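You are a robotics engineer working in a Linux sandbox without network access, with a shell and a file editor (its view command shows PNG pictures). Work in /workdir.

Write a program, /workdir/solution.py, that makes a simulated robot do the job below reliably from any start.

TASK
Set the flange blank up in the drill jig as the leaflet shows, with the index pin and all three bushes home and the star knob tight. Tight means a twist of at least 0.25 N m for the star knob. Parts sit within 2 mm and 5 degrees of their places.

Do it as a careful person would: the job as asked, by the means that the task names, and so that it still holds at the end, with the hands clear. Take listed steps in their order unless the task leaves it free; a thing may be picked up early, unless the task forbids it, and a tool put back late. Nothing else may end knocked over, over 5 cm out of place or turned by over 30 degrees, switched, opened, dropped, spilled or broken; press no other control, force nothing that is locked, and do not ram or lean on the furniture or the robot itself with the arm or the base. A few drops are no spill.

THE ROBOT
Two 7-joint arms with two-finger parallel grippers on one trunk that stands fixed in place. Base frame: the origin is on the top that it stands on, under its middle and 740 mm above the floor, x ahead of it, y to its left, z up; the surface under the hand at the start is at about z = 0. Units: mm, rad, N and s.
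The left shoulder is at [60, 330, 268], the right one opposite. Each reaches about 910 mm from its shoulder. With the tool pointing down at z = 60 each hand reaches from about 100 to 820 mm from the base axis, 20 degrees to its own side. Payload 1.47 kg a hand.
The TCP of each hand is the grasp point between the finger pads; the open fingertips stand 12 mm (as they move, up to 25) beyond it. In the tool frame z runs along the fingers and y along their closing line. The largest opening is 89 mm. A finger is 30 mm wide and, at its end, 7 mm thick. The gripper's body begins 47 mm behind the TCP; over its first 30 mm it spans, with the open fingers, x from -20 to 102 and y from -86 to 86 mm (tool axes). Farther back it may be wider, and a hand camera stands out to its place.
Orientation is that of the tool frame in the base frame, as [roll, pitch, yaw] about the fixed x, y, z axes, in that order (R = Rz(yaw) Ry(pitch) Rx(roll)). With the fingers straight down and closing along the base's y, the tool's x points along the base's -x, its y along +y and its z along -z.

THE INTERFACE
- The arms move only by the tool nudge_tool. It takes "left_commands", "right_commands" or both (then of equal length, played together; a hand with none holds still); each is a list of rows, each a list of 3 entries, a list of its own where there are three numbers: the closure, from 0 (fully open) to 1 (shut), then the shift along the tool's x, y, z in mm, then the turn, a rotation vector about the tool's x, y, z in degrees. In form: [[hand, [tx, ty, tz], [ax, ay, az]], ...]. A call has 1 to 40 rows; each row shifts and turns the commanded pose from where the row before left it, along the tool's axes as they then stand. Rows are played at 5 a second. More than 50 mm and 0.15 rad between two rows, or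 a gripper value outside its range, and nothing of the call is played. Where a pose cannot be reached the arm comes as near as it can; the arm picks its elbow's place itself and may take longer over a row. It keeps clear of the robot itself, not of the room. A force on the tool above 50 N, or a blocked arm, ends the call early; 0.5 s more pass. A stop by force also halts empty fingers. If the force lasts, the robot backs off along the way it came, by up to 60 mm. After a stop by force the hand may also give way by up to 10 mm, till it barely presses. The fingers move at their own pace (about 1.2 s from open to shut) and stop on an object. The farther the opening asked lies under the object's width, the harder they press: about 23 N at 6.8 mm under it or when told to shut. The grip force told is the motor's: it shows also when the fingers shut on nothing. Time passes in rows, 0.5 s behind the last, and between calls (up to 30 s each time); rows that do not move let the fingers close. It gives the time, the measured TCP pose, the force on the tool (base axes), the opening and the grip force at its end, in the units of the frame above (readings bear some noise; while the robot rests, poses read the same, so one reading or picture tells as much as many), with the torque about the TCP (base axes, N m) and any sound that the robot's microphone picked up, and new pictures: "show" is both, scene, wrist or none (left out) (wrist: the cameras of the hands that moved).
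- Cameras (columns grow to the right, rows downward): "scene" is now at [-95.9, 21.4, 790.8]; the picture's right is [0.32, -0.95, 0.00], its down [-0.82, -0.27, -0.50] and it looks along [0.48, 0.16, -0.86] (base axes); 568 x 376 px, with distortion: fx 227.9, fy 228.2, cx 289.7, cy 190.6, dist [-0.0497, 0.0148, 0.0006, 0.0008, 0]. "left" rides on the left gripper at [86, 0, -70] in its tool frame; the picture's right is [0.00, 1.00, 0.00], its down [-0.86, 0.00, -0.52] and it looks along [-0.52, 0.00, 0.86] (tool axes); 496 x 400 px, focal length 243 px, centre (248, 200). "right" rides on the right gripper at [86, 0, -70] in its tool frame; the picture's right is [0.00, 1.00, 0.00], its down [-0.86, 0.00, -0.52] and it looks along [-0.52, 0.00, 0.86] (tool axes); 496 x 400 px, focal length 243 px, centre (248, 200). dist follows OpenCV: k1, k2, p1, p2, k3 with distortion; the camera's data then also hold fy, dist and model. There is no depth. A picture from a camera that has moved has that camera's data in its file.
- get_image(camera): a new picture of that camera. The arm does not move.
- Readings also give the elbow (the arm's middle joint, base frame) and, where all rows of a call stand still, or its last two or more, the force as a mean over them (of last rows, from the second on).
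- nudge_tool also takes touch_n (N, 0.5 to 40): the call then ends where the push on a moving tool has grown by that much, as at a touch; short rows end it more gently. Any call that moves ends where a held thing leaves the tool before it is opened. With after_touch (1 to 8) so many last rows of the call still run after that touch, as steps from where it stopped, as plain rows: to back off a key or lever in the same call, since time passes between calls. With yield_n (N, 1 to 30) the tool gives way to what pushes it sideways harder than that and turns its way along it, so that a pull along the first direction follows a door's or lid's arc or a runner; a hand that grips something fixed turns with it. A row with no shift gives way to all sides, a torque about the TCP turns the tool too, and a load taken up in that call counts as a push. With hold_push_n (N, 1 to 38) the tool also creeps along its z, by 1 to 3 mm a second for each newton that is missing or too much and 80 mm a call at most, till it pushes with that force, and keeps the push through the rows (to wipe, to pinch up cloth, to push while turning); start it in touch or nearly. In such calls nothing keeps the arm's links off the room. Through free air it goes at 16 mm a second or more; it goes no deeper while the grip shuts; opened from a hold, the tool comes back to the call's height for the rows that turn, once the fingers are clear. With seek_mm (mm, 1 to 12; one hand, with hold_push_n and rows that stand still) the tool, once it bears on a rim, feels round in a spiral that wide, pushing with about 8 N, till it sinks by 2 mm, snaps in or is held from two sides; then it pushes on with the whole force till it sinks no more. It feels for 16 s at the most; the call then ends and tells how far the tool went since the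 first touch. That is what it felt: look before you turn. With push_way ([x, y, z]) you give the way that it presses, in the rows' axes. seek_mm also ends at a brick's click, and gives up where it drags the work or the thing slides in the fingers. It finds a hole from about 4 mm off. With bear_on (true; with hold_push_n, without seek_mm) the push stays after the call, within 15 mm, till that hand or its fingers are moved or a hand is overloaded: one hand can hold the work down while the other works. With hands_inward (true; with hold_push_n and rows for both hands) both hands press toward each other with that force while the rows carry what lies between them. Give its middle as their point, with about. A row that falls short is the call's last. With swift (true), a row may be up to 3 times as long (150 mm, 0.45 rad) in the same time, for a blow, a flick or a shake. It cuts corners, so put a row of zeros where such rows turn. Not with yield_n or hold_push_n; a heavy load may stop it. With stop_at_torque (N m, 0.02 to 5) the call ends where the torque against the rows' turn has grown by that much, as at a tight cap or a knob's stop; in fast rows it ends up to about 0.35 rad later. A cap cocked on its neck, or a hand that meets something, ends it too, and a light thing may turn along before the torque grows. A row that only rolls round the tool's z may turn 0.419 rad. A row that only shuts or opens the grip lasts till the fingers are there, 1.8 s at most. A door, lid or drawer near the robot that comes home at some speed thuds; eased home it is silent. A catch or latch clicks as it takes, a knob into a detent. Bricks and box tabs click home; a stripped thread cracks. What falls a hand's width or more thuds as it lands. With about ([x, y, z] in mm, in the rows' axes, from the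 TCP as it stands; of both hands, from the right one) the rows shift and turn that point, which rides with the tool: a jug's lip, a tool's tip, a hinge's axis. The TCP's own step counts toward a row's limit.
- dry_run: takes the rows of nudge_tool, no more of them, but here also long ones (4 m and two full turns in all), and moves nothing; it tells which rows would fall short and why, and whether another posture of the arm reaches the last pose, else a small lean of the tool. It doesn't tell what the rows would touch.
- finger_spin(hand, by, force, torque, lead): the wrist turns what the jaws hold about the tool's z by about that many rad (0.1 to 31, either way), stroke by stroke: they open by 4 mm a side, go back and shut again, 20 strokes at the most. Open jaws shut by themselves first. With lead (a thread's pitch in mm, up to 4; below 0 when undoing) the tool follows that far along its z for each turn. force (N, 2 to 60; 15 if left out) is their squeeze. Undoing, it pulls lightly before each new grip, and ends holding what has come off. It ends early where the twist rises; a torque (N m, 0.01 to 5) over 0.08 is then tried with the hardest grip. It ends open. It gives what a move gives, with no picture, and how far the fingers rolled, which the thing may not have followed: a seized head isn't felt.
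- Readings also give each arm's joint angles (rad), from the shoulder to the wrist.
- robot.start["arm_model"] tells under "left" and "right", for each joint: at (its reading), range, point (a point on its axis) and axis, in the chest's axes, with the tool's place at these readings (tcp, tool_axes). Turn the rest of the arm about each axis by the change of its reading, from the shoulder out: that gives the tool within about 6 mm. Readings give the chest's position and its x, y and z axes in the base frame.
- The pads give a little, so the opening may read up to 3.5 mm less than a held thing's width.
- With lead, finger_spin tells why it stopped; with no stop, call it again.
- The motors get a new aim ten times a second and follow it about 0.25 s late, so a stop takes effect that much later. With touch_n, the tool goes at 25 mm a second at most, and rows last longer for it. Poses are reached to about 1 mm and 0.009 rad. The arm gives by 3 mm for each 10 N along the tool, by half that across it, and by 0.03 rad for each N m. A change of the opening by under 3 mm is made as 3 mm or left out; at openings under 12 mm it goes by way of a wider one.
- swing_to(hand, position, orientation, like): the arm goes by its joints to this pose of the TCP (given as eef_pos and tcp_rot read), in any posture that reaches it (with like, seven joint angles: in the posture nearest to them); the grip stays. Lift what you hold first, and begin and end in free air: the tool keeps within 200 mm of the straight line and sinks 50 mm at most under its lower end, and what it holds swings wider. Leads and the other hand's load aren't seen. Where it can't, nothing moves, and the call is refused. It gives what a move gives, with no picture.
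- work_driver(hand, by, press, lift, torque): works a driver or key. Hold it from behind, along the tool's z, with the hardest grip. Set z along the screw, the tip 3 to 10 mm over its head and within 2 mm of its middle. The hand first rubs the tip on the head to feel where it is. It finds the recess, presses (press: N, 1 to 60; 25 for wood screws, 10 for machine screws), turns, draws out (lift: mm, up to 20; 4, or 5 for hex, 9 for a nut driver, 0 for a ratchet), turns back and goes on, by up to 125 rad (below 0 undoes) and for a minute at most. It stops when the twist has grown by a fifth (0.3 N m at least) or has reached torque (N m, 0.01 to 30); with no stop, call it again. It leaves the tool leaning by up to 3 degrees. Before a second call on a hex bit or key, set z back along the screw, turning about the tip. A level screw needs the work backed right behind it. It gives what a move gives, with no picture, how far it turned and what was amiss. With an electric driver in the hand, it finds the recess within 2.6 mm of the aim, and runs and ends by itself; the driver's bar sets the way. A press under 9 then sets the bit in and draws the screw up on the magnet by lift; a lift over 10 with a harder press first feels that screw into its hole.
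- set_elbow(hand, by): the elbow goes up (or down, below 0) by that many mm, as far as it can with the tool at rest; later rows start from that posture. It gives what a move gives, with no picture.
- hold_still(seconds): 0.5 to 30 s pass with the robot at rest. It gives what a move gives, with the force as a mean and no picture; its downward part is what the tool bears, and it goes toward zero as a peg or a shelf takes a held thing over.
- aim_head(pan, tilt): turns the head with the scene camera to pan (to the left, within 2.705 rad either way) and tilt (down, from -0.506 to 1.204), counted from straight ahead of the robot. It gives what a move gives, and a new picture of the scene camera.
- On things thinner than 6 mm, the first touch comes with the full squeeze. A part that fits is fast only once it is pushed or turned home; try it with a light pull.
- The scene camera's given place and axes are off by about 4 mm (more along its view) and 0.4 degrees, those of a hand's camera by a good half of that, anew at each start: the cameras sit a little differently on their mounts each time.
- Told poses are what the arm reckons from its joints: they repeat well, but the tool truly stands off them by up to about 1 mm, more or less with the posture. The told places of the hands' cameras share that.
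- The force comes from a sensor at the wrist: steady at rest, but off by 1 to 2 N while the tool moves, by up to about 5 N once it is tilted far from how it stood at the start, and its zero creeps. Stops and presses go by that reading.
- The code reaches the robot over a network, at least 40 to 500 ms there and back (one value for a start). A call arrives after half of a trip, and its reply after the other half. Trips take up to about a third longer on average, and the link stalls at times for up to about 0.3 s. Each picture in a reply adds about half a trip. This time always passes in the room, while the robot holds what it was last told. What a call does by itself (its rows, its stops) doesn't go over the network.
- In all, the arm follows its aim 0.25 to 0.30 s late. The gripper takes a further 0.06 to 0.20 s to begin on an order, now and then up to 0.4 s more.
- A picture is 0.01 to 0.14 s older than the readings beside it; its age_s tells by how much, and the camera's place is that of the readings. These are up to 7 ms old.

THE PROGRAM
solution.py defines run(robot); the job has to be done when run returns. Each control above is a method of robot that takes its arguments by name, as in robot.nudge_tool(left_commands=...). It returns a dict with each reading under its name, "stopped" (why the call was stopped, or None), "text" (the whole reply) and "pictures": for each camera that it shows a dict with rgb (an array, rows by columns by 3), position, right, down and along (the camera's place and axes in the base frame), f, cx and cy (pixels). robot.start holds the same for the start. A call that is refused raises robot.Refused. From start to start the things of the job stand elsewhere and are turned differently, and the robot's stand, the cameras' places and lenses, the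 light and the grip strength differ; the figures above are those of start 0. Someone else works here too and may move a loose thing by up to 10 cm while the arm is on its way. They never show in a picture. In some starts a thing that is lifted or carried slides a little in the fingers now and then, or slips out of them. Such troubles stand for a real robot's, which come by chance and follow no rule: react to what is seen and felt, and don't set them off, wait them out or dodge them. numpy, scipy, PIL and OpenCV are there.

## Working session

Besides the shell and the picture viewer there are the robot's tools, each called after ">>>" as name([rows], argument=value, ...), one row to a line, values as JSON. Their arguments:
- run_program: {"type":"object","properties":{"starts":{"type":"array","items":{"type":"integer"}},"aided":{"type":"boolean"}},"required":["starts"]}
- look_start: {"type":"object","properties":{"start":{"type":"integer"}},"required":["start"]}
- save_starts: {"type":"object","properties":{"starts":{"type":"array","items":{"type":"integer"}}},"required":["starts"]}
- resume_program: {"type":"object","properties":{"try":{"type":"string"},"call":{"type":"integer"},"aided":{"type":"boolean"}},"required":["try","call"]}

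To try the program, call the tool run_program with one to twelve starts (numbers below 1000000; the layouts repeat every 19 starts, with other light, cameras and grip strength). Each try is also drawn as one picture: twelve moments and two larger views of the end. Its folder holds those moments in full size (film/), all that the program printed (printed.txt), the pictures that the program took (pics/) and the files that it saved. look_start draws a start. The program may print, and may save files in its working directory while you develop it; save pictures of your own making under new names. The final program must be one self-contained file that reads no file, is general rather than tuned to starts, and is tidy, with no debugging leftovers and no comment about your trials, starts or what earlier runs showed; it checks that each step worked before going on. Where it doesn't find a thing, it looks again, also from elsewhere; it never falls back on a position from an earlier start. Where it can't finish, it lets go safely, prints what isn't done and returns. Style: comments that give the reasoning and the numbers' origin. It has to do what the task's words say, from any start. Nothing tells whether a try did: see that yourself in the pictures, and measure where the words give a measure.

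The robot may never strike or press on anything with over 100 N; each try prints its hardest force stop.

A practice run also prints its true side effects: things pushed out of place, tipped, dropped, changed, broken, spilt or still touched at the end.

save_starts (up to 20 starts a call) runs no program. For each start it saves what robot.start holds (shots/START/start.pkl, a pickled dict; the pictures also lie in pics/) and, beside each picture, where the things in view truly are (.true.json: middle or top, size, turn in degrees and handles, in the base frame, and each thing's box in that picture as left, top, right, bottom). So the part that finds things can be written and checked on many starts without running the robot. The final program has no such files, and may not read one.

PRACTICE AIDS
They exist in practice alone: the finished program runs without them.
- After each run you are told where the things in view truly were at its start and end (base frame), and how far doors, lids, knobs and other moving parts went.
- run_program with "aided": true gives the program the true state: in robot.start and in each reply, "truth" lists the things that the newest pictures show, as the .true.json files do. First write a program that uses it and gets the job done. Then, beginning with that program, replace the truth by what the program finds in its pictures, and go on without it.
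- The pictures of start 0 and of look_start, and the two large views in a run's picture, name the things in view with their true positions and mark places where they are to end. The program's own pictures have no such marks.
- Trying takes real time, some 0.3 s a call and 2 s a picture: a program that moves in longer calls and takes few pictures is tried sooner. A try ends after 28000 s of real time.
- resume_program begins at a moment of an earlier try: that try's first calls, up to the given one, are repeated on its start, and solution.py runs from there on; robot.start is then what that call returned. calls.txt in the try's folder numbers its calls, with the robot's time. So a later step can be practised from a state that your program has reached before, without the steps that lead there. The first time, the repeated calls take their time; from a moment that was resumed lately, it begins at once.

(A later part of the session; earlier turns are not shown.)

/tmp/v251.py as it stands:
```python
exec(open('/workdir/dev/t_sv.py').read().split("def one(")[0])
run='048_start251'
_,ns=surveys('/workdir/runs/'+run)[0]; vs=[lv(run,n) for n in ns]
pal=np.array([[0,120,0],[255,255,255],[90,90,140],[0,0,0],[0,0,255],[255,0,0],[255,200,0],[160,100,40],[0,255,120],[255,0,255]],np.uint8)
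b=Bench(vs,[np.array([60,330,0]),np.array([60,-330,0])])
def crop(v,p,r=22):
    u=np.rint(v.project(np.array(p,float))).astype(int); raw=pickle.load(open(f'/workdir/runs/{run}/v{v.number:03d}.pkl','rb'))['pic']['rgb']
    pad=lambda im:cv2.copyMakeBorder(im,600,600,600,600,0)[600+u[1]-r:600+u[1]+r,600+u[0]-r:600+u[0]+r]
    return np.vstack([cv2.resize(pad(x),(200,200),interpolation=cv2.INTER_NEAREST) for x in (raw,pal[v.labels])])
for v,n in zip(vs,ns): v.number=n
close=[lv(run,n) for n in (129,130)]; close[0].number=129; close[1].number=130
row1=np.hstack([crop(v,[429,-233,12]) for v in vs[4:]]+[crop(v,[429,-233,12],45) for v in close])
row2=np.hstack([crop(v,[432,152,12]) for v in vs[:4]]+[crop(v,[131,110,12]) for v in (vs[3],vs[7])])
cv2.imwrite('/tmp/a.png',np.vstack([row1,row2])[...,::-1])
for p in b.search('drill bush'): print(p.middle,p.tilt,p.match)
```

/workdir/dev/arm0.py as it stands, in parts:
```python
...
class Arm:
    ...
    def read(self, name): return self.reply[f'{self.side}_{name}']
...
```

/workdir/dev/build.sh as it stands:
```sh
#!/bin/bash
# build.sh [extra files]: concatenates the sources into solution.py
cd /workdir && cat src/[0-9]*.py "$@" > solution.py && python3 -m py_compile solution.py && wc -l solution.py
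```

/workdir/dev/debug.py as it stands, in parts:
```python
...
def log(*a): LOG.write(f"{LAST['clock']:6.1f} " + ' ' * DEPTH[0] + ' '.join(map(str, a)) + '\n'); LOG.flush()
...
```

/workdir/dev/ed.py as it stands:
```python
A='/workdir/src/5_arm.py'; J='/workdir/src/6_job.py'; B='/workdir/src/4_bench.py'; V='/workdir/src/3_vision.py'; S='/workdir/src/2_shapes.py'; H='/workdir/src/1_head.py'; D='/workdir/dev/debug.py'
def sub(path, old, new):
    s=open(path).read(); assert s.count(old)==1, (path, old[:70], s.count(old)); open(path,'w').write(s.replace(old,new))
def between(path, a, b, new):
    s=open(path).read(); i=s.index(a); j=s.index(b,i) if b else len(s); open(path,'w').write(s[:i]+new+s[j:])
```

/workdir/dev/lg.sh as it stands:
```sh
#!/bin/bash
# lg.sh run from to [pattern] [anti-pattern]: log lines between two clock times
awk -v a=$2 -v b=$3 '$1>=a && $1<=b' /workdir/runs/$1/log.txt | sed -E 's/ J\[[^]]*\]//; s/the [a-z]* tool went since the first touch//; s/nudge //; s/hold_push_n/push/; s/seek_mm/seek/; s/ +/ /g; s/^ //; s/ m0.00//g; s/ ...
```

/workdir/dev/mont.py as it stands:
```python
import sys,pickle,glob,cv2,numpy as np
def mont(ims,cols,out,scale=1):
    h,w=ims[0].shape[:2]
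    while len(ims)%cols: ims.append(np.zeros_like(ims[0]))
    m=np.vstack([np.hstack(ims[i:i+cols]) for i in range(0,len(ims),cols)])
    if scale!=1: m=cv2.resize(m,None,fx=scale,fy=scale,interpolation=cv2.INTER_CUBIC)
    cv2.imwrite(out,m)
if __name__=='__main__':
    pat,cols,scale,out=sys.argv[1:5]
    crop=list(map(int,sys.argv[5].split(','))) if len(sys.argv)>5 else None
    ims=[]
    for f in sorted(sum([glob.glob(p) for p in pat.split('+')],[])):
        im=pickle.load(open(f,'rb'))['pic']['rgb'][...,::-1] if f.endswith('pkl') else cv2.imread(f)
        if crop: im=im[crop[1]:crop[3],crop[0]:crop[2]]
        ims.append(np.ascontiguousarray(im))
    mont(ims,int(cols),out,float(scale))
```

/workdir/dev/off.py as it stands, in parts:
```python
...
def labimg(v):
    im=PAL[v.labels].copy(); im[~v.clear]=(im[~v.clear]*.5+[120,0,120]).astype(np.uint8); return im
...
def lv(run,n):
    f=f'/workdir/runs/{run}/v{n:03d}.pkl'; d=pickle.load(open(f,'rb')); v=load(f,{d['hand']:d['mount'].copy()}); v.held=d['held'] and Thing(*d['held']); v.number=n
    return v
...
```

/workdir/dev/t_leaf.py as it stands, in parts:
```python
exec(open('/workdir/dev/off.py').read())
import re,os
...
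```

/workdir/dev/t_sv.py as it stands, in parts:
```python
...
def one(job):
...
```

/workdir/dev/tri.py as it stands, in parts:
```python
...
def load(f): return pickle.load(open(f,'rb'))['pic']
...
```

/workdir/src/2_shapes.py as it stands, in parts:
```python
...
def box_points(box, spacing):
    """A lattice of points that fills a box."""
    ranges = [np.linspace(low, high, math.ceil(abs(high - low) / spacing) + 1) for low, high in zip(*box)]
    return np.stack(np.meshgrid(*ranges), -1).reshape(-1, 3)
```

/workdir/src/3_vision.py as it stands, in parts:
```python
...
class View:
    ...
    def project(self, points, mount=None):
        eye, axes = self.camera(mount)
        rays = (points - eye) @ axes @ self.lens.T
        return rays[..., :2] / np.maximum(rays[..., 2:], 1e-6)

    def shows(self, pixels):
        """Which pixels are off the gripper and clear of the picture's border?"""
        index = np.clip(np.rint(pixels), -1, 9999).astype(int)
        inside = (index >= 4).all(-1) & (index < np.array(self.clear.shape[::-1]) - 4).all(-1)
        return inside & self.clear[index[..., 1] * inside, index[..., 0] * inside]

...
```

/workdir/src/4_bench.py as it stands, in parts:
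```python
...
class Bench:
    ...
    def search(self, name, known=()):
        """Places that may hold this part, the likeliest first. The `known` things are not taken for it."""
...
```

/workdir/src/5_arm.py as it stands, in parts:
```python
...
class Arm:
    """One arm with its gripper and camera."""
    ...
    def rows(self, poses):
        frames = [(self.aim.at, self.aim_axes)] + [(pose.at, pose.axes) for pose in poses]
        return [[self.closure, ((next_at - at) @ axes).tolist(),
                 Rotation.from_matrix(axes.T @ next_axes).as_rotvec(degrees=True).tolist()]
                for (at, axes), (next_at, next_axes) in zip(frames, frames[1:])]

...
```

```bash
cd /workdir; cat > /tmp/wb1.py <<'EOF'
import pickle,numpy as np
np.set_printoptions(suppress=True,precision=3,linewidth=200)
R=pickle.load(open('/tmp/wb.pkl','rb'))
ch=lambda s:np.c_[np.log(s[:,1]/s[:,0]),np.log(s[:,1]/s[:,2])]
P=[]; D=[]; FR=[]; LV=[]; OLD=[]
for run,vs in R:
    for h in('left','right'):
        f=[(n,s) for n,hh,s in vs if hh==h]
        if not f: continue
        c0=np.median(ch(f[0][1]),0); P.append((*c0,run,h)); FR.append((np.abs(ch(f[0][1])-c0).max(1)<.05).mean())
        for n,s in f:
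            c=ch(s); m=(np.abs(c-c0).max(1)<.07)&(s[:,1]>35)
            g=s[(s[:,1]>1.08*s[:,::2].max(1))&(s[:,1]>35)]
            if m.sum()>20:
                D.append((*(np.median(c[m],0)-c0),m.sum(),m.mean())); LV.append(np.median(s[m,1])/np.median(f[0][1][:,1]))
                if len(g)>20: OLD.append((np.abs(np.log(np.median(g,0)/np.median(s[m],0))).max(),run,n))
                else: OLD.append((9,run,n))
            else: print('few',run,n,m.sum(),len(s),len(g))
A=np.array([p[:2] for p in P]); q=[0,1,5,50,95,99,100]
print('cast g/r',np.percentile(A[:,0],q),'g/b',np.percentile(A[:,1],q),'mean of both',np.percentile(A.mean(1),q))
print('bench share in first view',np.percentile(FR,q))
D=np.array(D); print('drift',np.percentile(D[:,0],q),np.percentile(D[:,1],q),'n',np.percentile(D[:,2],q),'share',np.percentile(D[:,3],q)); print('level',np.percentile(LV,q))
print(sorted([(round(min(p[:2]),3),p[2][4:],p[3][0]) for p in P])[:10])
o=sorted(OLD,reverse=True); print(len(o),[(round(float(a),2),b[4:],c) for a,b,c in o[:40]])
EOF
python3 /tmp/wb1.py
```

```text
few 021_start12 45 13 13 13
cast g/r [0.044 0.11  0.136 0.19  0.246 0.267 0.3  ] g/b [0.087 0.102 0.135 0.192 0.245 0.271 0.285] mean of both [0.148 0.157 0.166 0.19  0.215 0.221 0.23 ]
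bench share in first view [0.651 0.663 0.677 0.801 0.895 0.917 0.919]
drift [-0.039 -0.015 -0.01   0.003  0.016  0.024  0.041] [-0.024 -0.011 -0.007  0.003  0.014  0.019  0.033] n [  55.    444.37  652.7  1657.   3483.75 4316.26 4658.  ] share [0.301 0.442 0.512 0.706 0.9   0.964 1.   ]
level [0.71  0.811 0.856 0.98  1.112 1.168 1.336]
[(np.float32(0.044), 'start251', 'r'), (np.float32(0.087), 'start104', 'l'), (np.float32(0.089), 'start222', 'l'), (np.float32(0.097), 'start222', 'r'), (np.float32(0.101), 'start111', 'r'), (np.float32(0.11), 'start209', 'r'), (np.float32(0.111), 'start74', 'r'), (np.float32(0.113), 'start104', 'r'), (np.float32(0.118), 'start209', 'l'), (np.float32(0.118), 'start227', 'l')]
6638 [(0.35, 'start251', 6), (0.3, 'start251', 41), (0.29, 'start251', 53), (0.27, 'start251', 7), (0.26, 'start251', 54), (0.11, 'start251', 56), (0.09, 'start101', 41), (0.05, 'start245', 57), (0.05, 'start206', 47), (0.05, 'start251', 52), (0.04, 'start104', 36), (0.04, 'start222', 51), (0.03, 'start206', 46), (0.03, 'start104', 21), (0.03, 'start222', 7), (0.03, 'start111', 56), (0.03, 'start111', 6), (0.03, 'start211', 47), (0.03, 'start245', 15), (0.03, 'start104', 15), (0.03, 'start104', 16), (0.03, 'start226', 45), (0.03, 'start222', 2), (0.03, 'start251', 12), (0.03, 'start222', 1), (0.03, 'start251', 46), (0.03, 'start255', 26), (0.03, 'start222', 54), (0.03, 'start218', 49), (0.03, 'start251', 42), (0.02, 'start104', 12), (0.02, 'start104', 47), (0.02, 'start251', 5), (0.02, 'start74', 38), (0.02, 'start255', 59), (0.02, 'start203', 47), (0.02, 'start250', 29), (0.02, 'start222', 27), (0.02, 'start118', 54), (0.02, 'start251', 40)]
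```

```bash
cd /workdir; python3 - <<'EOF'
exec(open('/workdir/dev/ed.py').read())
between(V, "        # Exposure and colour cast are taken from the bench", "        bench = np.median(", '''        # Exposure and colour cast are taken from the bench: from the green pixels in front of the robot. Its green is
        # 16 to 26 % above the mean of its red and blue, so 10 % sets it apart from grey. A cast shifts red against blue
        # by up to 25 %, and wood or paint by 60 % or more. Its green is about 115 in a well exposed picture.
        pixels = np.rint(self.project(box_points([[100, -420, 0], [650, 600, 0]], 8))).astype(int)
        sample = rgb[tuple(pixels[self.shows(pixels)].T[::-1])]
        r, g, b = sample.T
        green = sample[(g > 1.1 * (r + b) / 2) & (abs(r - b) < 0.4 * (r + b) / 2) & (g > 35)]
''')
EOF
sed -i 's/g=s\[(s\[:,1\]>1.08.*/r_,g_,b_=s.T; g=s[(g_>1.1*(r_+b_)\/2)\&(abs(r_-b_)<.4*(r_+b_)\/2)\&(g_>35)]/' /tmp/wb1.py; python3 /tmp/wb1.py | tail -1 | cut -c1-500; python3 /tmp/v251.py;  awk 'length>120' src/*.py
```

```text
6638 [(0.1, 'start101', 41), (0.05, 'start245', 57), (0.05, 'start206', 47), (0.04, 'start26', 52), (0.03, 'start206', 46), (0.03, 'start230', 49), (0.03, 'start248', 24), (0.03, 'start74', 38), (0.03, 'start118', 54), (0.03, 'start218', 49), (0.03, 'start251', 46), (0.03, 'start251', 12), (0.03, 'start250', 29), (0.03, 'start110', 47), (0.03, 'start115', 24), (0.03, 'start60', 30), (0.03, 'start245', 15), (0.03, 'start211', 47), (0.02, 'start303', 46), (0.02, 'start252', 26), (0.02, 'start252',
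[ 429.6 -233.3   11.5] 0.0 0.7518953680992126
[132.4 111.2  11.5] 0.0 0.662656307220459
[431.9 153.7  11.5] 0.0 0.6621119976043701
[611.5  593.3    9.97] 82.0 -0.09866507351398468
[575.8  590.6    9.97] 82.0 -0.70476233959198
```

View /tmp/a.png

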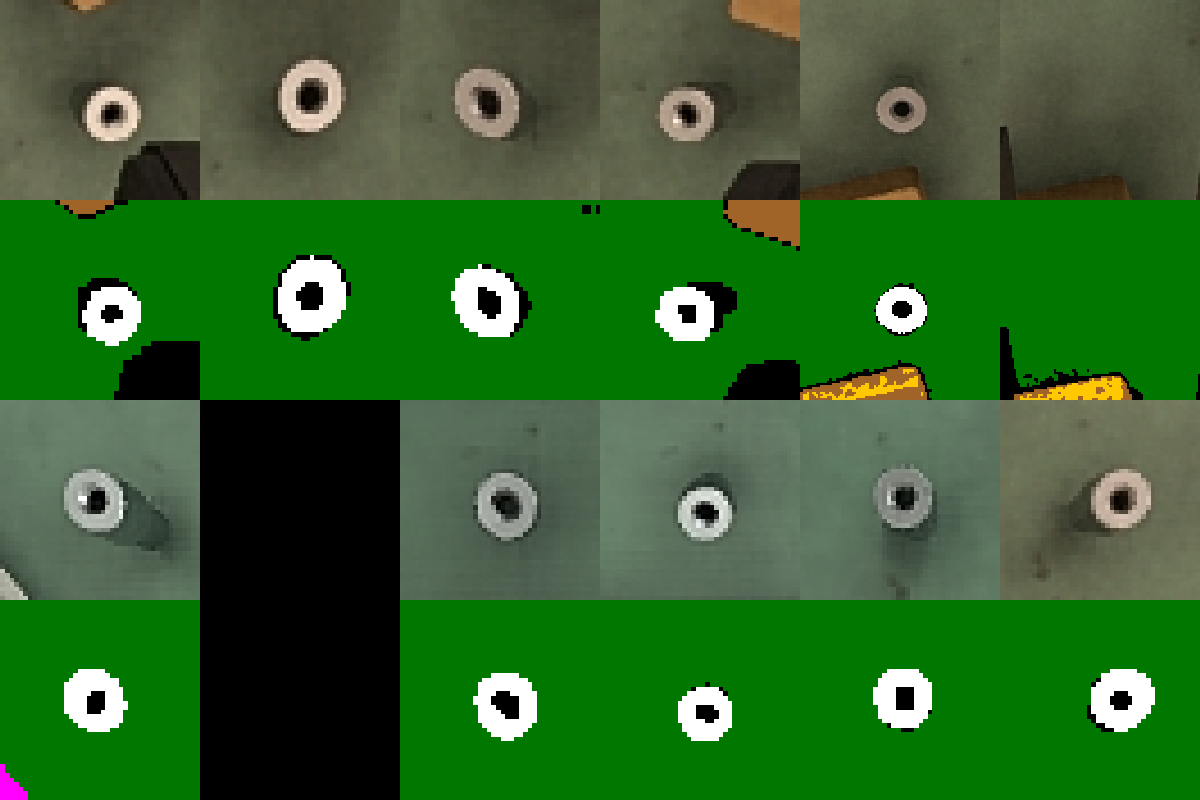

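```bash
cd /workdir; grep -n -B14 -A6 "50 N\|above 50\|overload\|force on the tool was" runs/048_start258/log.txt | grep -v look | cut -c1-215 | sed -E 's/ J\[[^]]*\]//; s/ +/ /g' | head -40
```

```text
443- 591.8 = sight <knob [321.1 360.6 0.0] y20.6 t0.0 m0.76> 
444- 591.8 > pick L <knob [321.1 360.6 0.0] y20.6 t0.0 m0.76> W(w39.5 p0 rNone)
445- 593.1 . L nudge 1 [322.0 360.3 60.0] w61.2 F[0.7 0.0 0.3] 
446- 595.0 . L nudge 6 {'touch_n': 6} [321.5 360.4 36.7] w61.2 F[0.6 -0.1 0.3] 
447- 596.5 . L nudge 1 [321.6 360.4 36.9] w39.2 F[0.5 0.1 0.4] 
448- 596.5 = fetch L cpu1.1
449- 596.5 > insert L knob
450- 599.9 . L nudge 13 [341.4 199.8 149.4] w39.2 F[0.5 0.1 0.1] 
452- 600.8 = check_grip <knob [1.5 1.0 37.8] y119.8 t179.9 m0.00> tcp [340.6 200.5 149.4] 
453- 600.8 fit (v87) <plate [340.3 200.6 36.0] y-89.9 t0.0 m0.98> moved [-0.6 -0.2 0.0]
454- 600.8 = vote 1 <washer [341.1 200.4 60.8] y-89.9 t0.0 m0.59>off[0.7 -0.2 -1.2] 
455- 602.5 . L nudge 3 [338.6 199.4 125.1] w39.2 F[0.4 -0.1 -0.1] 
456: 604.0 . L nudge 7 {'hold_push_n': 8, 'yield_n': 2} [339.9 199.8 119.0] a[0.5 -0.5 -104.6] w39.2 F[3.9 1.6 1.8] | STOP stopped in row 4 (left hand): the force on the tool passe
457- 604.0 > start_thread L
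458- 611.1 . L nudge 32 {'hold_push_n': 4} [339.9 200.6 118.1] a[0.1 -0.6 45.2] w39.2 F[-2.5 -6.2 2.7] 
459- 612.7 . L nudge 12 {'touch_n': 10} [339.9 200.6 118.1] w39.2 F[-1.2 -2.7 1.1] | STOP stopped in row 5 (left hand): the force on the tool changed by as much as was asked; t
460- 614.1 . L nudge 1 [340.9 202.3 117.8] w55.3 F[0.8 -0.2 0.4] 
461- 615.2 . L nudge 2 [340.7 202.5 163.6] w55.3 F[0.9 0.0 0.4] 
462- 615.2 > tighten 
```

```bash
cd /workdir; t=$(grep -m1 "has not caught" runs/048_start252/log.txt | awk '{print int($1)}'); W=210 N=44 dev/lg.sh 048_start252 $((t-32)) $((t+85)) 'push|seek|touch|!!|= check_grip|= sight|fit |> ins|> start|SLIP' 'xx'; echo; t=$(grep -m1 "does not go in" runs/048_start256/log.txt | awk '{print int($1)}'); W=210 N=14 dev/lg.sh 048_start256 $((t-42)) $((t+1)) 'push|seek|touch|!!|= check_grip|= sight|fit |> ins|> start|SLIP' 'xx'
```

```text
346.0 = sight <knob [319.5 -210.0 0.0] y10.0 m0.88> 
348.8 = sight <knob [318.3 -210.3 0.0] y11.4 m0.65> 
352.2 . R 6 {touch_n: 6} [319.0 -210.6 36.7] w61.9 F[-0.5 0.2 -0.1] 
353.8 > insert R knob
361.2 = check_grip <knob [-1.0 -1.2 36.7] y2.9 t179.7> tcp [338.2 199.0 150.7] 
361.2 fit (v54) <plate [339.7 199.5 36.0] y-90.1 m0.98> moved [0.0 -0.1 -0.0]
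365.2 . R 7 {push: 8, yield_n: 2} [340.1 199.2 118.2] a[0.2 0.7 -17.7] w39.3 F[-0.5 -1.5 7.1] 
365.2 > start_thread R
372.4 . R 32 {push: 4} [339.5 200.0 118.2] a[0.4 0.7 132.4] w39.3 F[0.6 7.5 2.1] 
375.6 . R 12 {touch_n: 10} [340.3 195.4 126.1] w38.7 F[-0.4 0.4 -0.3] 
375.6 !! start_thread the star knob has not caught the thread
381.5 . R 4 {touch_n: 3} [199.8 198.9 41.9] w38.7 F[-0.3 0.2 0.5] | STOP row 4 (right hand): the force on the tool changed by as much as was asked
402.2 = sight <knob [200.0 198.3 0.0] m0.88> 
405.3 = sight <knob [200.8 199.8 0.0] y-1.5 m0.52> 
408.9 . L 7 {touch_n: 6} [197.2 193.3 35.3] w61.9 F[-0.1 -0.1 0.4] 
417.4 . L 4 {touch_n: 3} [198.5 72.7 35.4] w39.3 F[-0.7 -0.1 1.4] | STOP row 4 (left hand): the force on the tool changed by as much as was asked
422.8 = sight <knob [200.8 78.3 0.0] y10.0 m0.86> 
425.6 = sight <knob [201.3 79.6 0.0] y14.1 m0.67> 
429.0 . L 6 {touch_n: 6} [200.9 79.6 36.5] w61.1 F[0.1 -0.1 0.3] 
430.6 > insert L knob
438.0 = check_grip <knob [0.0 -0.0 36.4] y-120.1 t179.9> tcp [341.1 200.4 149.7] 
438.0 fit (v59) <plate [341.3 201.8 36.0] y-90.1 m0.92> moved [0.6 0.3 0.0]
442.0 . L 7 {push: 8, yield_n: 2} [342.7 201.3 128.1] a[-0.1 0.1 -104.5] w39.3 F[-0.9 0.3 7.2] 
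459.0 . L 3 {push: 8, seek: 4} [339.2 199.9 126.6] a[-1.0 -0.8 -104.0] w39.3 F[6.3 -9.8 2.8] =[-3.6, -1.2, -1.7] 

69.1 = sight <blank [119.0 186.0 0.0] m0.93> 
71.7 = sight <blank [119.4 186.3 0.0] m0.70> 
74.9 . L 6 {touch_n: 6} [120.2 186.3 40.5] w58.0 F[0.1 -0.2 0.2] 
84.8 . L 4 {touch_n: 3} [320.2 321.1 40.8] w36.0 F[0.2 -0.1 -2.1] | STOP row 4 (left hand): the force on the tool changed by as much as was asked
90.0 = sight <blank [320.0 318.3 0.0] m0.93> 
92.7 = sight <blank [319.9 317.9 0.0] m0.95> 
96.2 . L 7 {touch_n: 6} [320.3 317.8 37.1] w58.4 F[-0.1 -0.5 0.3] 
97.8 > insert L blank
101.3 = check_grip <blank [-0.1 1.4 36.3] y44.8 t179.7> tcp [292.0 150.1 149.9] 
106.6 . L 13 {push: 8, yield_n: 2} [291.9 150.4 76.2] a[-0.3 -0.1 -165.2] w35.6 F[-1.1 -1.3 4.4] 
109.9 . L 13 {push: 14, yield_n: 2} [291.7 150.4 76.0] a[-0.4 -0.4 -165.2] w35.6 F[-0.2 1.9 12.9] 
109.9 !! insert the flange blank does not go in
```

```bash
cd /workdir; W=230 N=50 dev/lg.sh 048_start252 430 520 'push|seek|touch|!!|= check_grip|= sight|fit |> ins|> start|SLIP|vote|look|plan' 'xx'; cat > /tmp/v.py <<'EOF'
exec(open('/workdir/dev/off.py').read())
run=sys.argv[1]; ims=[]
for n in sys.argv[2:]:
    v=lv(run,int(n)); im=cv2.resize(v.raw[130:400,98:398,::-1],None,fx=1.33,fy=1.33,interpolation=cv2.INTER_CUBIC); cv2.putText(im,n,(5,20),0,.7,(0,255,255),2); ims.append(im)
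while len(ims)%3: ims.append(0*ims[0])
cv2.imwrite('/tmp/a.png',np.vstack([np.hstack(ims[i:i+3]) for i in range(0,len(ims),3)]))
EOF
python3 /tmp/v.py 048_start252 54 56 58 59 61 62
```

```text
430.6 > insert L knob
438.0 . look v59 L P([341.1 200.4 149.7] y-105 p0)
438.0 = check_grip <knob [0.0 -0.0 36.4] y-120.1 t179.9> tcp [341.1 200.4 149.7] 
438.0 fit (v59) <plate [341.3 201.8 36.0] y-90.1 m0.92> moved [0.6 0.3 0.0]
438.0 = vote 1 <washer [341.3 201.8 61.7] y-90.1 m0.87>off[0.0 -0.0 -0.3] 
442.0 . L 7 {push: 8, yield_n: 2} [342.7 201.3 128.1] a[-0.1 0.1 -104.5] w39.3 F[-0.9 0.3 7.2] 
459.0 . L 3 {push: 8, seek: 4} [339.2 199.9 126.6] a[-1.0 -0.8 -104.0] w39.3 F[6.3 -9.8 2.8] =[-3.6, -1.2, -1.7] 
461.2 . L 7 {push: 14, yield_n: 2} [340.0 199.3 126.3] a[-0.1 -1.6 -104.0] w39.3 F[0.4 -1.0 13.5] 
461.2 !! insert the star knob does not go in
467.0 . L 4 {touch_n: 3} [319.8 359.2 46.8] w39.3 F[-0.2 -0.2 0.7] | STOP row 3 (left hand): the force on the tool changed by as much as was asked
471.5 = plan (L W(w39.5 p0 rNone) P([320.0 360.0 36.9] y-83 p0) 61.50) 
474.3 . look v60 L P([321.0 359.6 150.1] y-84 p-0)
474.3 = sight <knob [320.8 360.8 0.0] y40.0 m0.87> 
477.1 . look v61 L P([320.7 360.9 69.4] y-84 p0)
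477.1 = sight <knob [320.9 359.9 0.0] y36.8 m0.79> 
480.5 . L 6 {touch_n: 6} [321.2 360.3 37.1] w61.1 F[0.2 -0.3 0.2] 
482.3 > insert L knob
487.1 . look v62 L P([340.6 201.8 149.5] y-104 p-0)
487.1 = check_grip <knob [-0.1 0.7 37.6] y60.2 t179.8> tcp [340.6 201.8 149.5] 
487.1 fit (v62) <plate [341.3 201.4 36.0] y-90.1 m0.98> moved [-0.4 0.1 0.0]
487.1 = vote 1 <washer [341.4 201.4 61.9] y-90.1 m0.97>off[0.1 -0.0 -0.1] 
491.0 . L 7 {push: 8, yield_n: 2} [340.3 201.5 117.2] a[-0.2 -0.1 -104.5] w39.3 F[-0.5 -0.7 7.0] 
491.0 > start_thread L
498.2 . L 32 {push: 4} [339.5 199.8 116.2] a[-0.2 -0.2 45.4] w39.3 F[-1.7 -4.1 1.6] 
500.2 . L 12 {touch_n: 10} [339.5 199.8 116.2] w39.3 F[-1.9 -1.6 1.4] | STOP row 6 (left hand): the force on the tool changed by as much as was asked
509.1 . L 8 {touch_n: 6} [341.9 202.0 110.6] w60.1 F[0.3 -0.2 0.1] 
```

View /tmp/a.png

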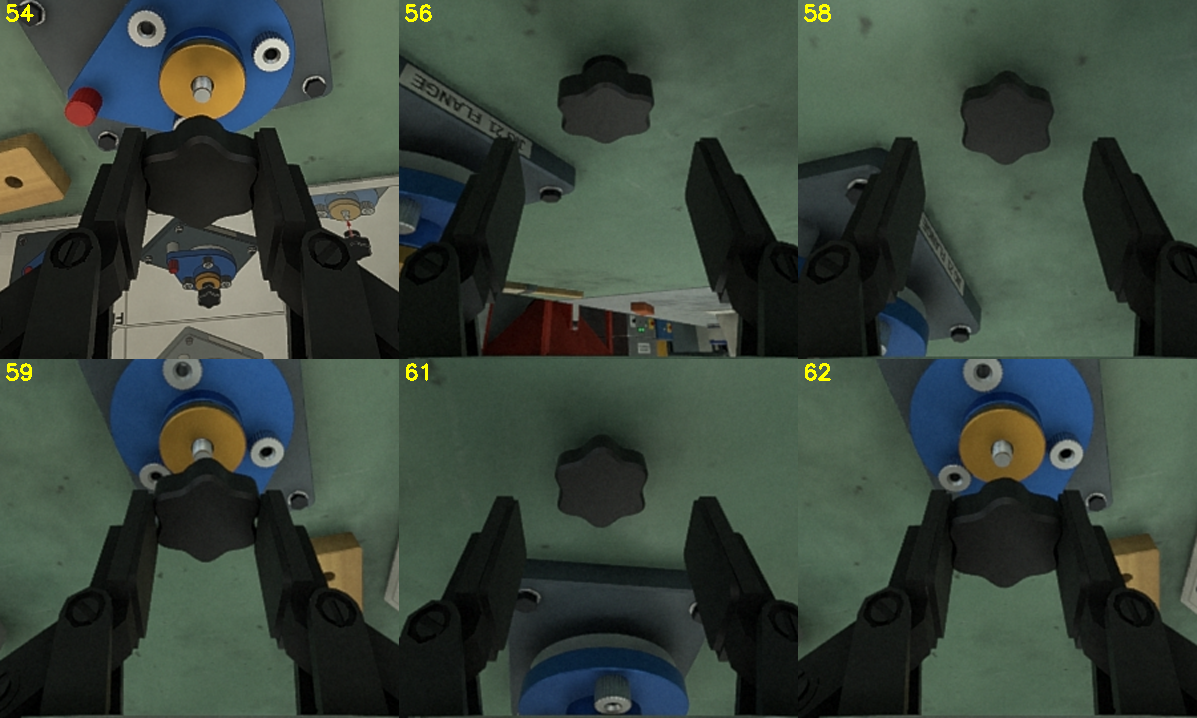

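```bash
cd /workdir; cat > /tmp/cam.py <<'EOF'
exec(open('/workdir/dev/t_sv.py').read().split("def one(")[0])
R=pickle.load(open('/tmp/wb.pkl','rb')); rows=[]
for run,vs in R:
    for h in('left','right'):
        f=[(n,s) for n,hh,s in vs if hh==h]
        if not f: continue
        raw=pickle.load(open(f'/workdir/runs/{run}/v{f[0][0]:03d}.pkl','rb'))['pic']['rgb'].astype(np.float32); g=raw[...,1]
        lev=np.median(f[0][1][:,1]); hp=g-cv2.GaussianBlur(g,(0,0),1.5); noise=1.48*np.median(abs(hp))
        gx=np.hypot(*np.gradient(cv2.GaussianBlur(g,(0,0),.5))); gb=np.hypot(*np.gradient(cv2.GaussianBlur(g,(0,0),2)))
        m=gb>np.percentile(gb,98); sharp=np.percentile(gx[m]/gb[m],75)
        rows.append((lev,noise,noise/lev,sharp,(raw>=254).any(2).mean(),run[4:],h[0]))
A=np.array([r[:5] for r in rows])
for i,k in enumerate(('level','noise','noise/level','sharp','clipped')):
    o=np.argsort(A[:,i]); print(k,np.round(np.percentile(A[:,i],[0,2,10,50,90,98,100]),3),[rows[j][5:] for j in (*o[:2],*o[-2:])])
EOF
python3 /tmp/cam.py
```

```text
level [ 83.78  94.5  101.56 116.76 141.75 155.81 187.17] [('start29', 'l'), ('start255', 'l'), ('start224', 'l'), ('start227', 'l')]
noise [0.82 0.89 1.03 1.43 2.4  2.6  2.85] [('start217', 'r'), ('start29', 'l'), ('start217', 'l'), ('start213', 'l')]
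noise/level [0.01 0.01 0.01 0.01 0.02 0.03 0.03] [('start226', 'l'), ('start217', 'r'), ('start217', 'l'), ('start101', 'r')]
sharp [1.88 1.91 2.05 2.4  2.87 3.07 3.17] [('start259', 'l'), ('start239', 'l'), ('start302', 'l'), ('start251', 'l')]
clipped [0.   0.   0.   0.   0.   0.   0.03] [('start33', 'l'), ('start33', 'r'), ('start224', 'l'), ('start227', 'l')]
```

```bash
cd /workdir; cat > dev/degrade.py <<'EOF'

_do3 = Arm.do; BAD = {}
def do3(self, control, **o):
    r = _do3(self, control, **o)
    pic = self.reply.get('pictures', {}).get(self.side) if 'show' in o else None
    if pic is not None:
        if self.side not in BAD:
            rng = np.random.default_rng(int(abs(self.robot.start[self.side + '_eef_pos'][0]) * 10 + abs(self.robot.start[self.side + '_eef_pos'][1]) * 10))
            w, t, g = rng.choice([-.08, .08]), rng.choice([-.025, .025]), rng.choice([.68, 1.4])
            BAD[self.side] = (g * np.exp([w, t, -w]), rng); print(self.side, 'warm', w, 'tint', t, 'gain', g)
        gain, rng = BAD[self.side]
        im = cv2.GaussianBlur(pic['rgb'].astype(np.float32), (0, 0), 0.6) * gain
        pic['rgb'] = np.clip(im + rng.normal(0, 2.2, im.shape[:2] + (1,)) + rng.normal(0, 1.5, im.shape), 0, 255).round().astype(np.uint8)
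    return r
Arm.do = do3
SETBACKS = 5
EOF
dev/build.sh dev/debug.py dev/degrade.py
```

```text
1734 solution.py
```

>>> run_program(starts=[260,261,262,263,264,265])

```text
start 260: the program ran to its end; ended at 787 s after 363 calls; force stops 0; side effects: none; picture: runs/049_start260/film.png
truly, at the start (base frame, mm): flange blank middle [256.0, 339.0, 15.0], turned 97.0 degrees; jig plate middle [457.0, 280.0, 13.0], turned 117.0 degrees; drill bush middle [549.0, 129.0, 12.0], turned -56.0 degrees; drill bush middle [254.0, 71.0, 12.0], turned -101.0 degrees; drill bush middle [350.0, -231.0, 12.0], turned 155.0 degrees; index pin middle [174.0, -35.0, 22.0], turned 19.0 degrees; clamp washer middle [197.0, -336.0, 5.0], turned 108.0 degrees; star knob middle [633.0, -273.0, 14.0], turned 22.0 degrees; bush block middle [460.0, -220.0, 11.0], turned -90.0 degrees; flange jig leaflet middle [682.0, 25.0, 133.0], turned -91.0 degrees
truly, at the end (base frame, mm): flange blank middle [390.0, 50.0, 41.0], turned 51.0 degrees; jig plate middle [390.0, 34.0, 49.0], turned -90.0 degrees; drill bush middle [390.0, 89.0, 48.0], turned -160.0 degrees; drill bush middle [423.0, 31.0, 48.0], turned -70.0 degrees; drill bush middle [356.0, 31.0, 48.0], turned 6.0 degrees; index pin middle [390.0, -24.0, 44.0], turned 49.0 degrees; clamp washer middle [390.0, 51.0, 66.0], turned -164.0 degrees; star knob middle [390.0, 50.0, 85.0], turned -169.0 degrees
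left warm -0.08 tint -0.025 gain 1.4
right warm -0.08 tint -0.025 gain 1.4
Setback: the flange blank slipped out of the fingers.
Setback: the drill bush slipped out of the fingers right above its seat.
Setback: the drill bush is not home.
Setback: the clamp washer slipped out of the fingers.
The jig is set up and the star knob is tight.
clock 786.5

start 261: the program ran to its end; ended at 525 s after 222 calls; force stops 0; side effects: none; picture: runs/049_start261/film.png
truly, at the start (base frame, mm): flange blank middle [191.0, 328.0, 15.0], turned -95.0 degrees; jig plate middle [440.0, 420.0, 13.0], turned -117.0 degrees; drill bush middle [654.0, -295.0, 12.0], turned -53.0 degrees; drill bush middle [331.0, 144.0, 12.0], turned -101.0 degrees; index pin middle [588.0, -378.0, 22.0], turned -120.0 degrees; clamp washer middle [343.0, -233.0, 5.0], turned 92.0 degrees; star knob middle [484.0, 45.0, 14.0], turned -12.0 degrees; bush block middle [460.0, -220.0, 11.0], turned -90.0 degrees; flange jig leaflet middle [664.0, 42.0, 133.0], turned -91.0 degrees
truly, at the end (base frame, mm): flange blank middle [390.0, 50.0, 41.0], turned -158.0 degrees; jig plate middle [390.0, 33.0, 49.0], turned -90.0 degrees; drill bush middle [390.0, 89.0, 48.0], turned -116.0 degrees; drill bush middle [356.0, 30.0, 48.0], turned 5.0 degrees; index pin middle [390.0, -24.0, 44.0], turned -76.0 degrees; clamp washer middle [391.0, 50.0, 66.0], turned 123.0 degrees; star knob middle [390.0, 50.0, 85.0], turned -53.0 degrees
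left warm -0.08 tint 0.025 gain 0.68
right warm 0.08 tint -0.025 gain 1.4
The jig is set up and the star knob is tight.
clock 524.9

start 262: the program ran to its end; ended at 1102 s after 565 calls; force stops 0; side effects: none; picture: runs/049_start262/film.png
truly, at the start (base frame, mm): flange blank middle [262.0, 220.0, 15.0], turned 22.0 degrees; jig plate middle [452.0, 268.0, 13.0], turned -50.0 degrees; drill bush middle [238.0, -99.0, 12.0], turned 74.0 degrees; drill bush middle [244.0, 44.0, 12.0], turned -62.0 degrees; drill bush middle [385.0, -92.0, 12.0], turned -30.0 degrees; index pin middle [475.0, -29.0, 22.0], turned 71.0 degrees; clamp washer middle [201.0, -202.0, 5.0], turned -19.0 degrees; star knob middle [264.0, -11.0, 14.0], turned -160.0 degrees; bush block middle [460.0, -220.0, 11.0], turned -90.0 degrees; flange jig leaflet middle [660.0, 81.0, 133.0], turned -91.0 degrees
truly, at the end (base frame, mm): flange blank middle [390.0, 50.0, 41.0], turned 7.0 degrees; jig plate middle [390.0, 34.0, 49.0], turned -90.0 degrees; drill bush middle [356.0, 31.0, 48.0], turned -178.0 degrees; drill bush middle [424.0, 31.0, 48.0], turned -99.0 degrees; drill bush middle [390.0, 89.0, 48.0], turned 150.0 degrees; index pin middle [390.0, -24.0, 44.0], turned -9.0 degrees; clamp washer middle [391.0, 50.0, 66.0], turned -22.0 degrees; star knob middle [390.0, 50.0, 85.0], turned 128.0 degrees
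left warm -0.08 tint 0.025 gain 1.4
right warm 0.08 tint -0.025 gain 1.4
Setback: the index pin slipped out of the fingers.
Setback: the index pin slipped out of the fingers.
Setback: the index pin slipped out of the fingers.
Setback: the drill bush is not where it was.
Setback: the drill bush is not where it was.
Setback: the clamp washer slipped out of the fingers.
The jig is set up and the star knob is tight.
clock 1102.2

start 263: the program ran to its end; ended at 474 s after 189 calls; force stops 0; side effects: none; picture: runs/049_start263/film.png
truly, at the start (base frame, mm): flange blank middle [269.0, 149.0, 15.0], turned -18.0 degrees; jig plate middle [325.0, 365.0, 13.0], turned 128.0 degrees; drill bush middle [170.0, -93.0, 12.0], turned 76.0 degrees; drill bush middle [256.0, -52.0, 12.0], turned 92.0 degrees; drill bush middle [343.0, -99.0, 12.0], turned 123.0 degrees; index pin middle [207.0, -140.0, 22.0], turned 78.0 degrees; clamp washer middle [242.0, 40.0, 5.0], turned 108.0 degrees; star knob middle [469.0, -408.0, 14.0], turned -97.0 degrees; bush block middle [460.0, -220.0, 11.0], turned -90.0 degrees; flange jig leaflet middle [629.0, -73.0, 133.0], turned -97.0 degrees
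truly, at the end (base frame, mm): flange blank middle [390.0, 50.0, 41.0], turned -18.0 degrees; jig plate middle [390.0, 33.0, 49.0], turned -90.0 degrees; drill bush middle [356.0, 30.0, 48.0], turned 163.0 degrees; drill bush middle [423.0, 30.0, 48.0], turned -31.0 degrees; drill bush middle [390.0, 89.0, 48.0], turned -72.0 degrees; index pin middle [390.0, -24.0, 44.0], turned 115.0 degrees; clamp washer middle [390.0, 50.0, 66.0], turned 93.0 degrees; star knob middle [390.0, 50.0, 85.0], turned -169.0 degrees
left warm -0.08 tint 0.025 gain 0.68
right warm -0.08 tint 0.025 gain 1.4
The jig is set up and the star knob is tight.
clock 474.3

start 264: the program ran to its end; ended at 597 s after 223 calls; force stops 0; side effects: none; picture: runs/049_start264/film.png
truly, at the start (base frame, mm): flange blank middle [542.0, 573.0, 15.0], turned 64.0 degrees; jig plate middle [353.0, 391.0, 13.0], turned 100.0 degrees; drill bush middle [517.0, 150.0, 12.0], turned -91.0 degrees; drill bush middle [284.0, -116.0, 12.0], turned -174.0 degrees; drill bush middle [560.0, -267.0, 12.0], turned -53.0 degrees; index pin middle [348.0, 30.0, 22.0], turned -42.0 degrees; clamp washer middle [218.0, 32.0, 5.0], turned 18.0 degrees; star knob middle [564.0, -164.0, 14.0], turned -92.0 degrees; bush block middle [460.0, -70.0, 11.0], turned -90.0 degrees; flange jig leaflet middle [653.0, 253.0, 133.0], turned -82.0 degrees
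truly, at the end (base frame, mm): jig plate middle [390.0, 183.0, 49.0], turned -90.0 degrees; drill bush middle [356.0, 180.0, 48.0], turned 147.0 degrees; drill bush middle [390.0, 239.0, 48.0], turned 97.0 degrees; drill bush middle [424.0, 180.0, 48.0], turned -7.0 degrees; index pin middle [390.0, 126.0, 44.0], turned -26.0 degrees; clamp washer middle [391.0, 200.0, 66.0], turned 64.0 degrees; star knob middle [390.0, 200.0, 85.0], turned -101.0 degrees
left warm -0.08 tint -0.025 gain 0.68
right warm 0.08 tint 0.025 gain 0.68
The jig is set up and the star knob is tight.
clock 596.5

start 265: the program ran to its end; ended at 522 s after 219 calls; force stops 0; side effects: none; picture: runs/049_start265/film.png
truly, at the start (base frame, mm): flange blank middle [211.0, 195.0, 15.0], turned 148.0 degrees; jig plate middle [364.0, 441.0, 13.0], turned 97.0 degrees; drill bush middle [518.0, -151.0, 12.0], turned 26.0 degrees; drill bush middle [321.0, -36.0, 12.0], turned 168.0 degrees; drill bush middle [478.0, 10.0, 12.0], turned -134.0 degrees; index pin middle [210.0, -5.0, 22.0], turned -1.0 degrees; clamp washer middle [440.0, 153.0, 5.0], turned 118.0 degrees; star knob middle [200.0, -258.0, 14.0], turned -47.0 degrees; bush block middle [410.0, -170.0, 11.0], turned -90.0 degrees; flange jig leaflet middle [628.0, 103.0, 133.0], turned -92.0 degrees
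truly, at the end (base frame, mm): jig plate middle [340.0, 84.0, 49.0], turned -90.0 degrees; drill bush middle [339.0, 139.0, 48.0], turned -125.0 degrees; drill bush middle [306.0, 81.0, 48.0], turned 108.0 degrees; drill bush middle [373.0, 81.0, 48.0], turned -149.0 degrees; index pin middle [340.0, 26.0, 44.0], turned 18.0 degrees; clamp washer middle [341.0, 100.0, 66.0], turned 119.0 degrees; star knob middle [340.0, 100.0, 85.0], turned 18.0 degrees
left warm -0.08 tint 0.025 gain 1.4
right warm -0.08 tint 0.025 gain 1.4
The jig is set up and the star knob is tight.
clock 521.7
```

```bash
cd /workdir; t=$(grep -m1 "is not where it was" runs/049_start262/log.txt | awk '{print int($1)}'); W=300 N=22 dev/lg.sh 049_start262 0 $((t+130)) '= survey|!!|= sight <bush' 'xx' | tail -14; dev/build.sh; cp solution.py dev/final_v2.py; awk 'length>120' solution.py; grep -n -i -E "debug|pickle|truth|open\(|start [0-9]|trial run|earlier run" solution.py; python3 -m pyflakes solution.py 2>&1 | head; diff dev/final_v1.py solution.py
```

```text
36.8 = survey (<jig [389.0 47.8 0.0] y-90.0 m0.45>)<blank [260.5 219.0 0.0] m0.93> <plate [443.1 281.9 0.0] y-50.0 m0.92> <pin [472.4 -30.0 0.0] m0.63> <bush [241.3 42.9 0.0] m0.70> <bush [235.3 -99.7 0.0] m0.67> <bush [383.2 -91.8 23.0] y180.0 t180.0 m0.24> <washer [197.7 -202.6 0.0] m0.53> <knob [
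128.6 !! insert the index pin slipped out of the fingers
168.8 = survey (<jig [390.2 51.4 0.0] y-90.1>)<pin [475.6 -33.1 7.2] y-80.0 t86.0 m0.60> <bush [382.3 -93.7 0.0] m0.51> <bush [243.4 44.8 0.0] m0.38> <bush [237.4 -96.4 0.0] m0.35> <washer [197.8 -203.2 0.0] m0.61> <knob [263.3 -9.5 0.0] y20.0 m0.84> cpu2.9
234.8 !! set_down the index pin slipped out of the fingers
270.7 = survey (<jig [390.0 50.3 0.0] y-90.1>)<pin [355.3 -135.1 7.2] y96.0 t86.0 m0.60> <bush [244.1 45.0 0.0] m0.71> <bush [385.3 -90.2 0.0] m0.69> <bush [237.4 -97.4 0.0] m0.65> <washer [200.8 -201.0 0.0] m0.55> <knob [263.8 -9.8 0.0] y20.0 m0.86> cpu3.0
292.1 !! set_down the index pin slipped out of the fingers
329.5 = survey (<jig [390.0 50.3 0.0] y-90.1>)<pin [352.0 -162.9 7.2] y-72.0 t86.0 m0.68> <bush [243.4 45.0 0.0] m0.71> <bush [237.4 -97.6 0.0] m0.64> <bush [385.3 -90.2 0.0] m0.27> <washer [200.0 -201.8 0.0] m0.55> <knob [263.8 -10.7 0.0] y20.0 m0.87> cpu4.1
424.1 !! sight the drill bush is not where it was
427.2 !! sight the drill bush is not where it was
435.2 = sight <bush [385.3 -92.3 0.0] m0.69> 
437.9 = sight <bush [385.0 -91.8 0.0] m0.93> 
496.7 = survey (<jig [389.6 50.5 0.0] y-90.1>)<washer [200.0 -201.8 0.0] m0.59> <knob [263.8 -10.3 0.0] y20.0 m0.86> cpu2.0
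1627 solution.py
1456:            self.reopen([PLATE])
1458:            self.reopen([WASHER])
1524:            self.reopen(list(votes))
1526:    def reopen(self, steps):
python3.13: No module named pyflakes
322c322,323
<         # a fifth above its red and blue, so 8 % sets it apart from grey; 115 is its level in a well exposed picture.
---
>         # 16 to 26 % above the mean of its red and blue, so 10 % sets it apart from grey. A cast shifts red against blue
>         # by up to 25 %, and wood or paint by 60 % or more. Its green is about 115 in a well exposed picture.
325c326,327
<         green = sample[(sample[:, 1] > 1.08 * sample[:, ::2].max(1)) & (sample[:, 1] > 35)]
---
>         r, g, b = sample.T
>         green = sample[(g > 1.1 * (r + b) / 2) & (abs(r - b) < 0.4 * (r + b) / 2) & (g > 35)]
791c793
<     TOPS = np.array([10, 17, 24, 31, 37, 48, 62, 76, 110, 145, 180, 215, 250, 280], np.float32)
---
>     TOPS = np.array([10, 17, 24, 31, 37, 48, 62, 76, 93, 110, 145, 180, 215, 250, 280], np.float32)
816a819
>         self.shortfalls = 0     # the paths that it could not follow since it was last unfolded
866a870
>         An arm that has to bend round the mast may get there, but is then hemmed in.
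868c872,874
<         return 212 < apart(pose.at - 247 * pose.axes[:, 2], self.foot) < 725 and 25 < self.twist(pose) < 335
---
>         line = np.linspace(self.foot, pose.at - 247 * pose.axes[:, 2], 20)[:, :2]
>         past_mast = np.linalg.norm(line, axis=1).min() > MAST_RADIUS + 15
>         return past_mast and 212 < apart(line[-1], self.foot) < 725 and 25 < self.twist(pose) < 335
921a928
>             self.shortfalls += not stopped
931a939
>         self.shortfalls = 0
1007,1008c1015,1017
< # fingertips. The depths keep the fingers about 2 mm off the bench and off the part's shoulder.
< Grip = namedtuple('Grip', 'width along aside depth pitch', defaults=[0, 0, 0])
---
> # fingertips. The depths keep the fingers about 2 mm off the bench and off the part's shoulder. In a grip that is not
> # `square` the jaws meet the part aslant and turn it as they shut, so that it may end far narrower than `width`.
> Grip = namedtuple('Grip', 'width along aside depth pitch square', defaults=[0, 0, 0, True])
1022a1032
> OVER_ALL = LEAFLET[2] + 45      # and that at which the fingertips clear the leaflet too
1052c1062,1063
<         grips = [(LYING[name], [lean, lean + 180]), (by_its_ends, [lean + 90, lean - 90])]
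---
>         aslant = by_its_ends._replace(width=round(2 * part.size), square=False)     # where a wall dictates the yaw
>         grips = [(LYING[name], [lean, lean + 180]), (by_its_ends, [lean + 90, lean - 90]), (aslant, range(0, 360, 15))]
1054,1055c1065,1066
<     # from their edge, and close to an arm's foot the hand has to lean.
<     for pitch, aside in ((0, 0), (20, 9), (-20, -9), (0, 9), (0, -9), (30, 9), (-35, -9)):
---
>     # from their edge, and close to a wall or an arm's foot the hand has to lean.
>     for pitch, aside in ((0, 0), (20, 9), (-20, -9), (0, 9), (0, -9), (30, 9), (-35, -9), (10, -9)):
1057,1058c1068,1070
<             if aside and (not pitch or name not in LYING or part.tilt > 45):    # low grips use the lower corner
<                 grip = grip._replace(aside=aside, depth=grip.depth - 6 * math.tan(math.radians(abs(pitch))))
---
>             if aside and (not pitch or name not in LYING or part.tilt > 45):    # low grips mind the lower corner
>                 dip = (15 - aside * np.sign(pitch)) * math.tan(math.radians(abs(pitch)))
>                 grip = grip._replace(aside=aside, depth=grip.depth - dip)
1124c1136
<                     arm.go(pose_with(spot, CAMERA, arm.facing(spot + [70, 0, 0], 25).yaw, pitch))
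---
>                     self.travel(arm, pose_with(spot, CAMERA, arm.facing(spot + [70, 0, 0], 25).yaw, pitch))
1163c1175
<         for (height, enough), arm in itertools.product(((CARRY, 3), (LEAFLET[2] + 45, 2)), arms):
---
>         for (height, enough), arm in itertools.product(((CARRY, 3), (OVER_ALL, 2)), arms):
1175c1187,1189
<         if apart(part.middle, point) > reach or AREA.read(self.bench.barred, part.middle):
---
>         # No small part fits into the plate's collar (62 high); what shows there is the blank's hub.
>         in_collar = name in LYING and apart(part.middle, self.jig.at) < 20 and part.middle[2] < 62
>         if in_collar or apart(part.middle, point) > reach or AREA.read(self.bench.barred, part.middle):
1231a1246,1254
>     def lift(self, arm, height):
>         """Takes a hand up to a height: straight, or slantwise where the robot's own body is in the way."""
>         if arm.aim.at[2] < height - 5:
>             straight_up = arm.aim.raised(height)
>             slants = [straight_up.shifted(50 * direction) for direction in CIRCLE[::3]] if self.walls else []
>             slants.sort(key=lambda pose: -self.walls.clearance(pose, hand_points(WIDEST)))
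>             arm.go(next((pose for pose in [straight_up, *slants] if arm.reaches([pose])), straight_up), settle=True)
>             arm.raise_elbow()
> 
1305c1328
<             yaw += wrap(part.lean - yaw, 90)
---
>             yaw += wrap(part.lean - yaw, 90) * grip.square
1319c1342,1343
<         if not -5 < arm.opening - grip.width < 4.5:     # the pads give by 3.5 mm; the knob's lobes add as much
---
>         # The pads give by 3.5 mm, and the knob's lobes add as much. The thinnest place is the pin's 10 mm shank.
>         if not (grip.width if grip.square else 10) - 5 < arm.opening < grip.width + 4.5:
1371a1396
>         self.lift(arm, CARRY)
1549,1551c1574,1577
<             if arm.aim.at[2] < CARRY - 5:
<                 arm.go(arm.aim.raised(CARRY), settle=True)
<                 arm.raise_elbow()
---
>             if arm.shortfalls > 2:      # it is cramped, and is swung to the middle of its reach, well above the bench
>                 self.attempt(self.lift, arm, OVER_ALL)
>                 spot = arm.foot + turn('z', heading(arm.at - arm.foot)) @ [400, 0, 0]
>                 arm.unfold(arm.facing(at_height(spot, OVER_ALL), np.clip(arm.twist(arm.aim), 60, 300)))
1554c1580
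<                 arm.go(arm.aim.raised(CARRY))
---
>             self.lift(arm, CARRY)
```

```bash
cd /workdir; W=200 N=12 dev/lg.sh 049_start262 415 436 'look|!!|plan|sight' 'xx'; cat > /tmp/v2.py <<'EOF'
exec(open('/workdir/dev/off.py').read())
import re
run='049_start262'; ns=[int(m[1]) for l in open(f'/workdir/runs/{run}/log.txt') if 415<float(l.split()[0])<436 and (m:=re.search(r'look v(\d+)',l))][-3:]
vs=[lv(run,n) for n in ns]
cv2.imwrite('/tmp/a.png',cv2.resize(np.vstack([np.hstack([v.raw[...,::-1] for v in vs]),np.hstack([labimg(v) for v in vs])]),None,fx=.8,fy=.8))
EOF
python3 /tmp/v2.py
```

```text
417.9 . look v70 R P([388.8 -24.0 119.1] y-45 p-0)
419.8 = plan (R W(w20 p0 rNone) P([242.0 46.4 38.0] y-45 p0) 42) 
424.1 . look v71 R P([242.1 47.2 149.5] y-45 p-0)
424.1 !! sight the drill bush is not where it was
424.1 = plan (R W(w20 p0 rNone) P([236.4 -95.9 38.0] y-60 p0) 42) 
427.2 . look v72 R P([236.3 -96.3 150.7] y-60 p0)
427.2 !! sight the drill bush is not where it was
427.2 = plan (R W(w20 p0 rNone) P([385.3 -92.2 38.0] y90 p0) 42) 
435.2 . look v73 R P([385.8 -92.7 150.0] y90 p0)
435.2 = sight <bush [385.3 -92.3 0.0] m0.69> 
```

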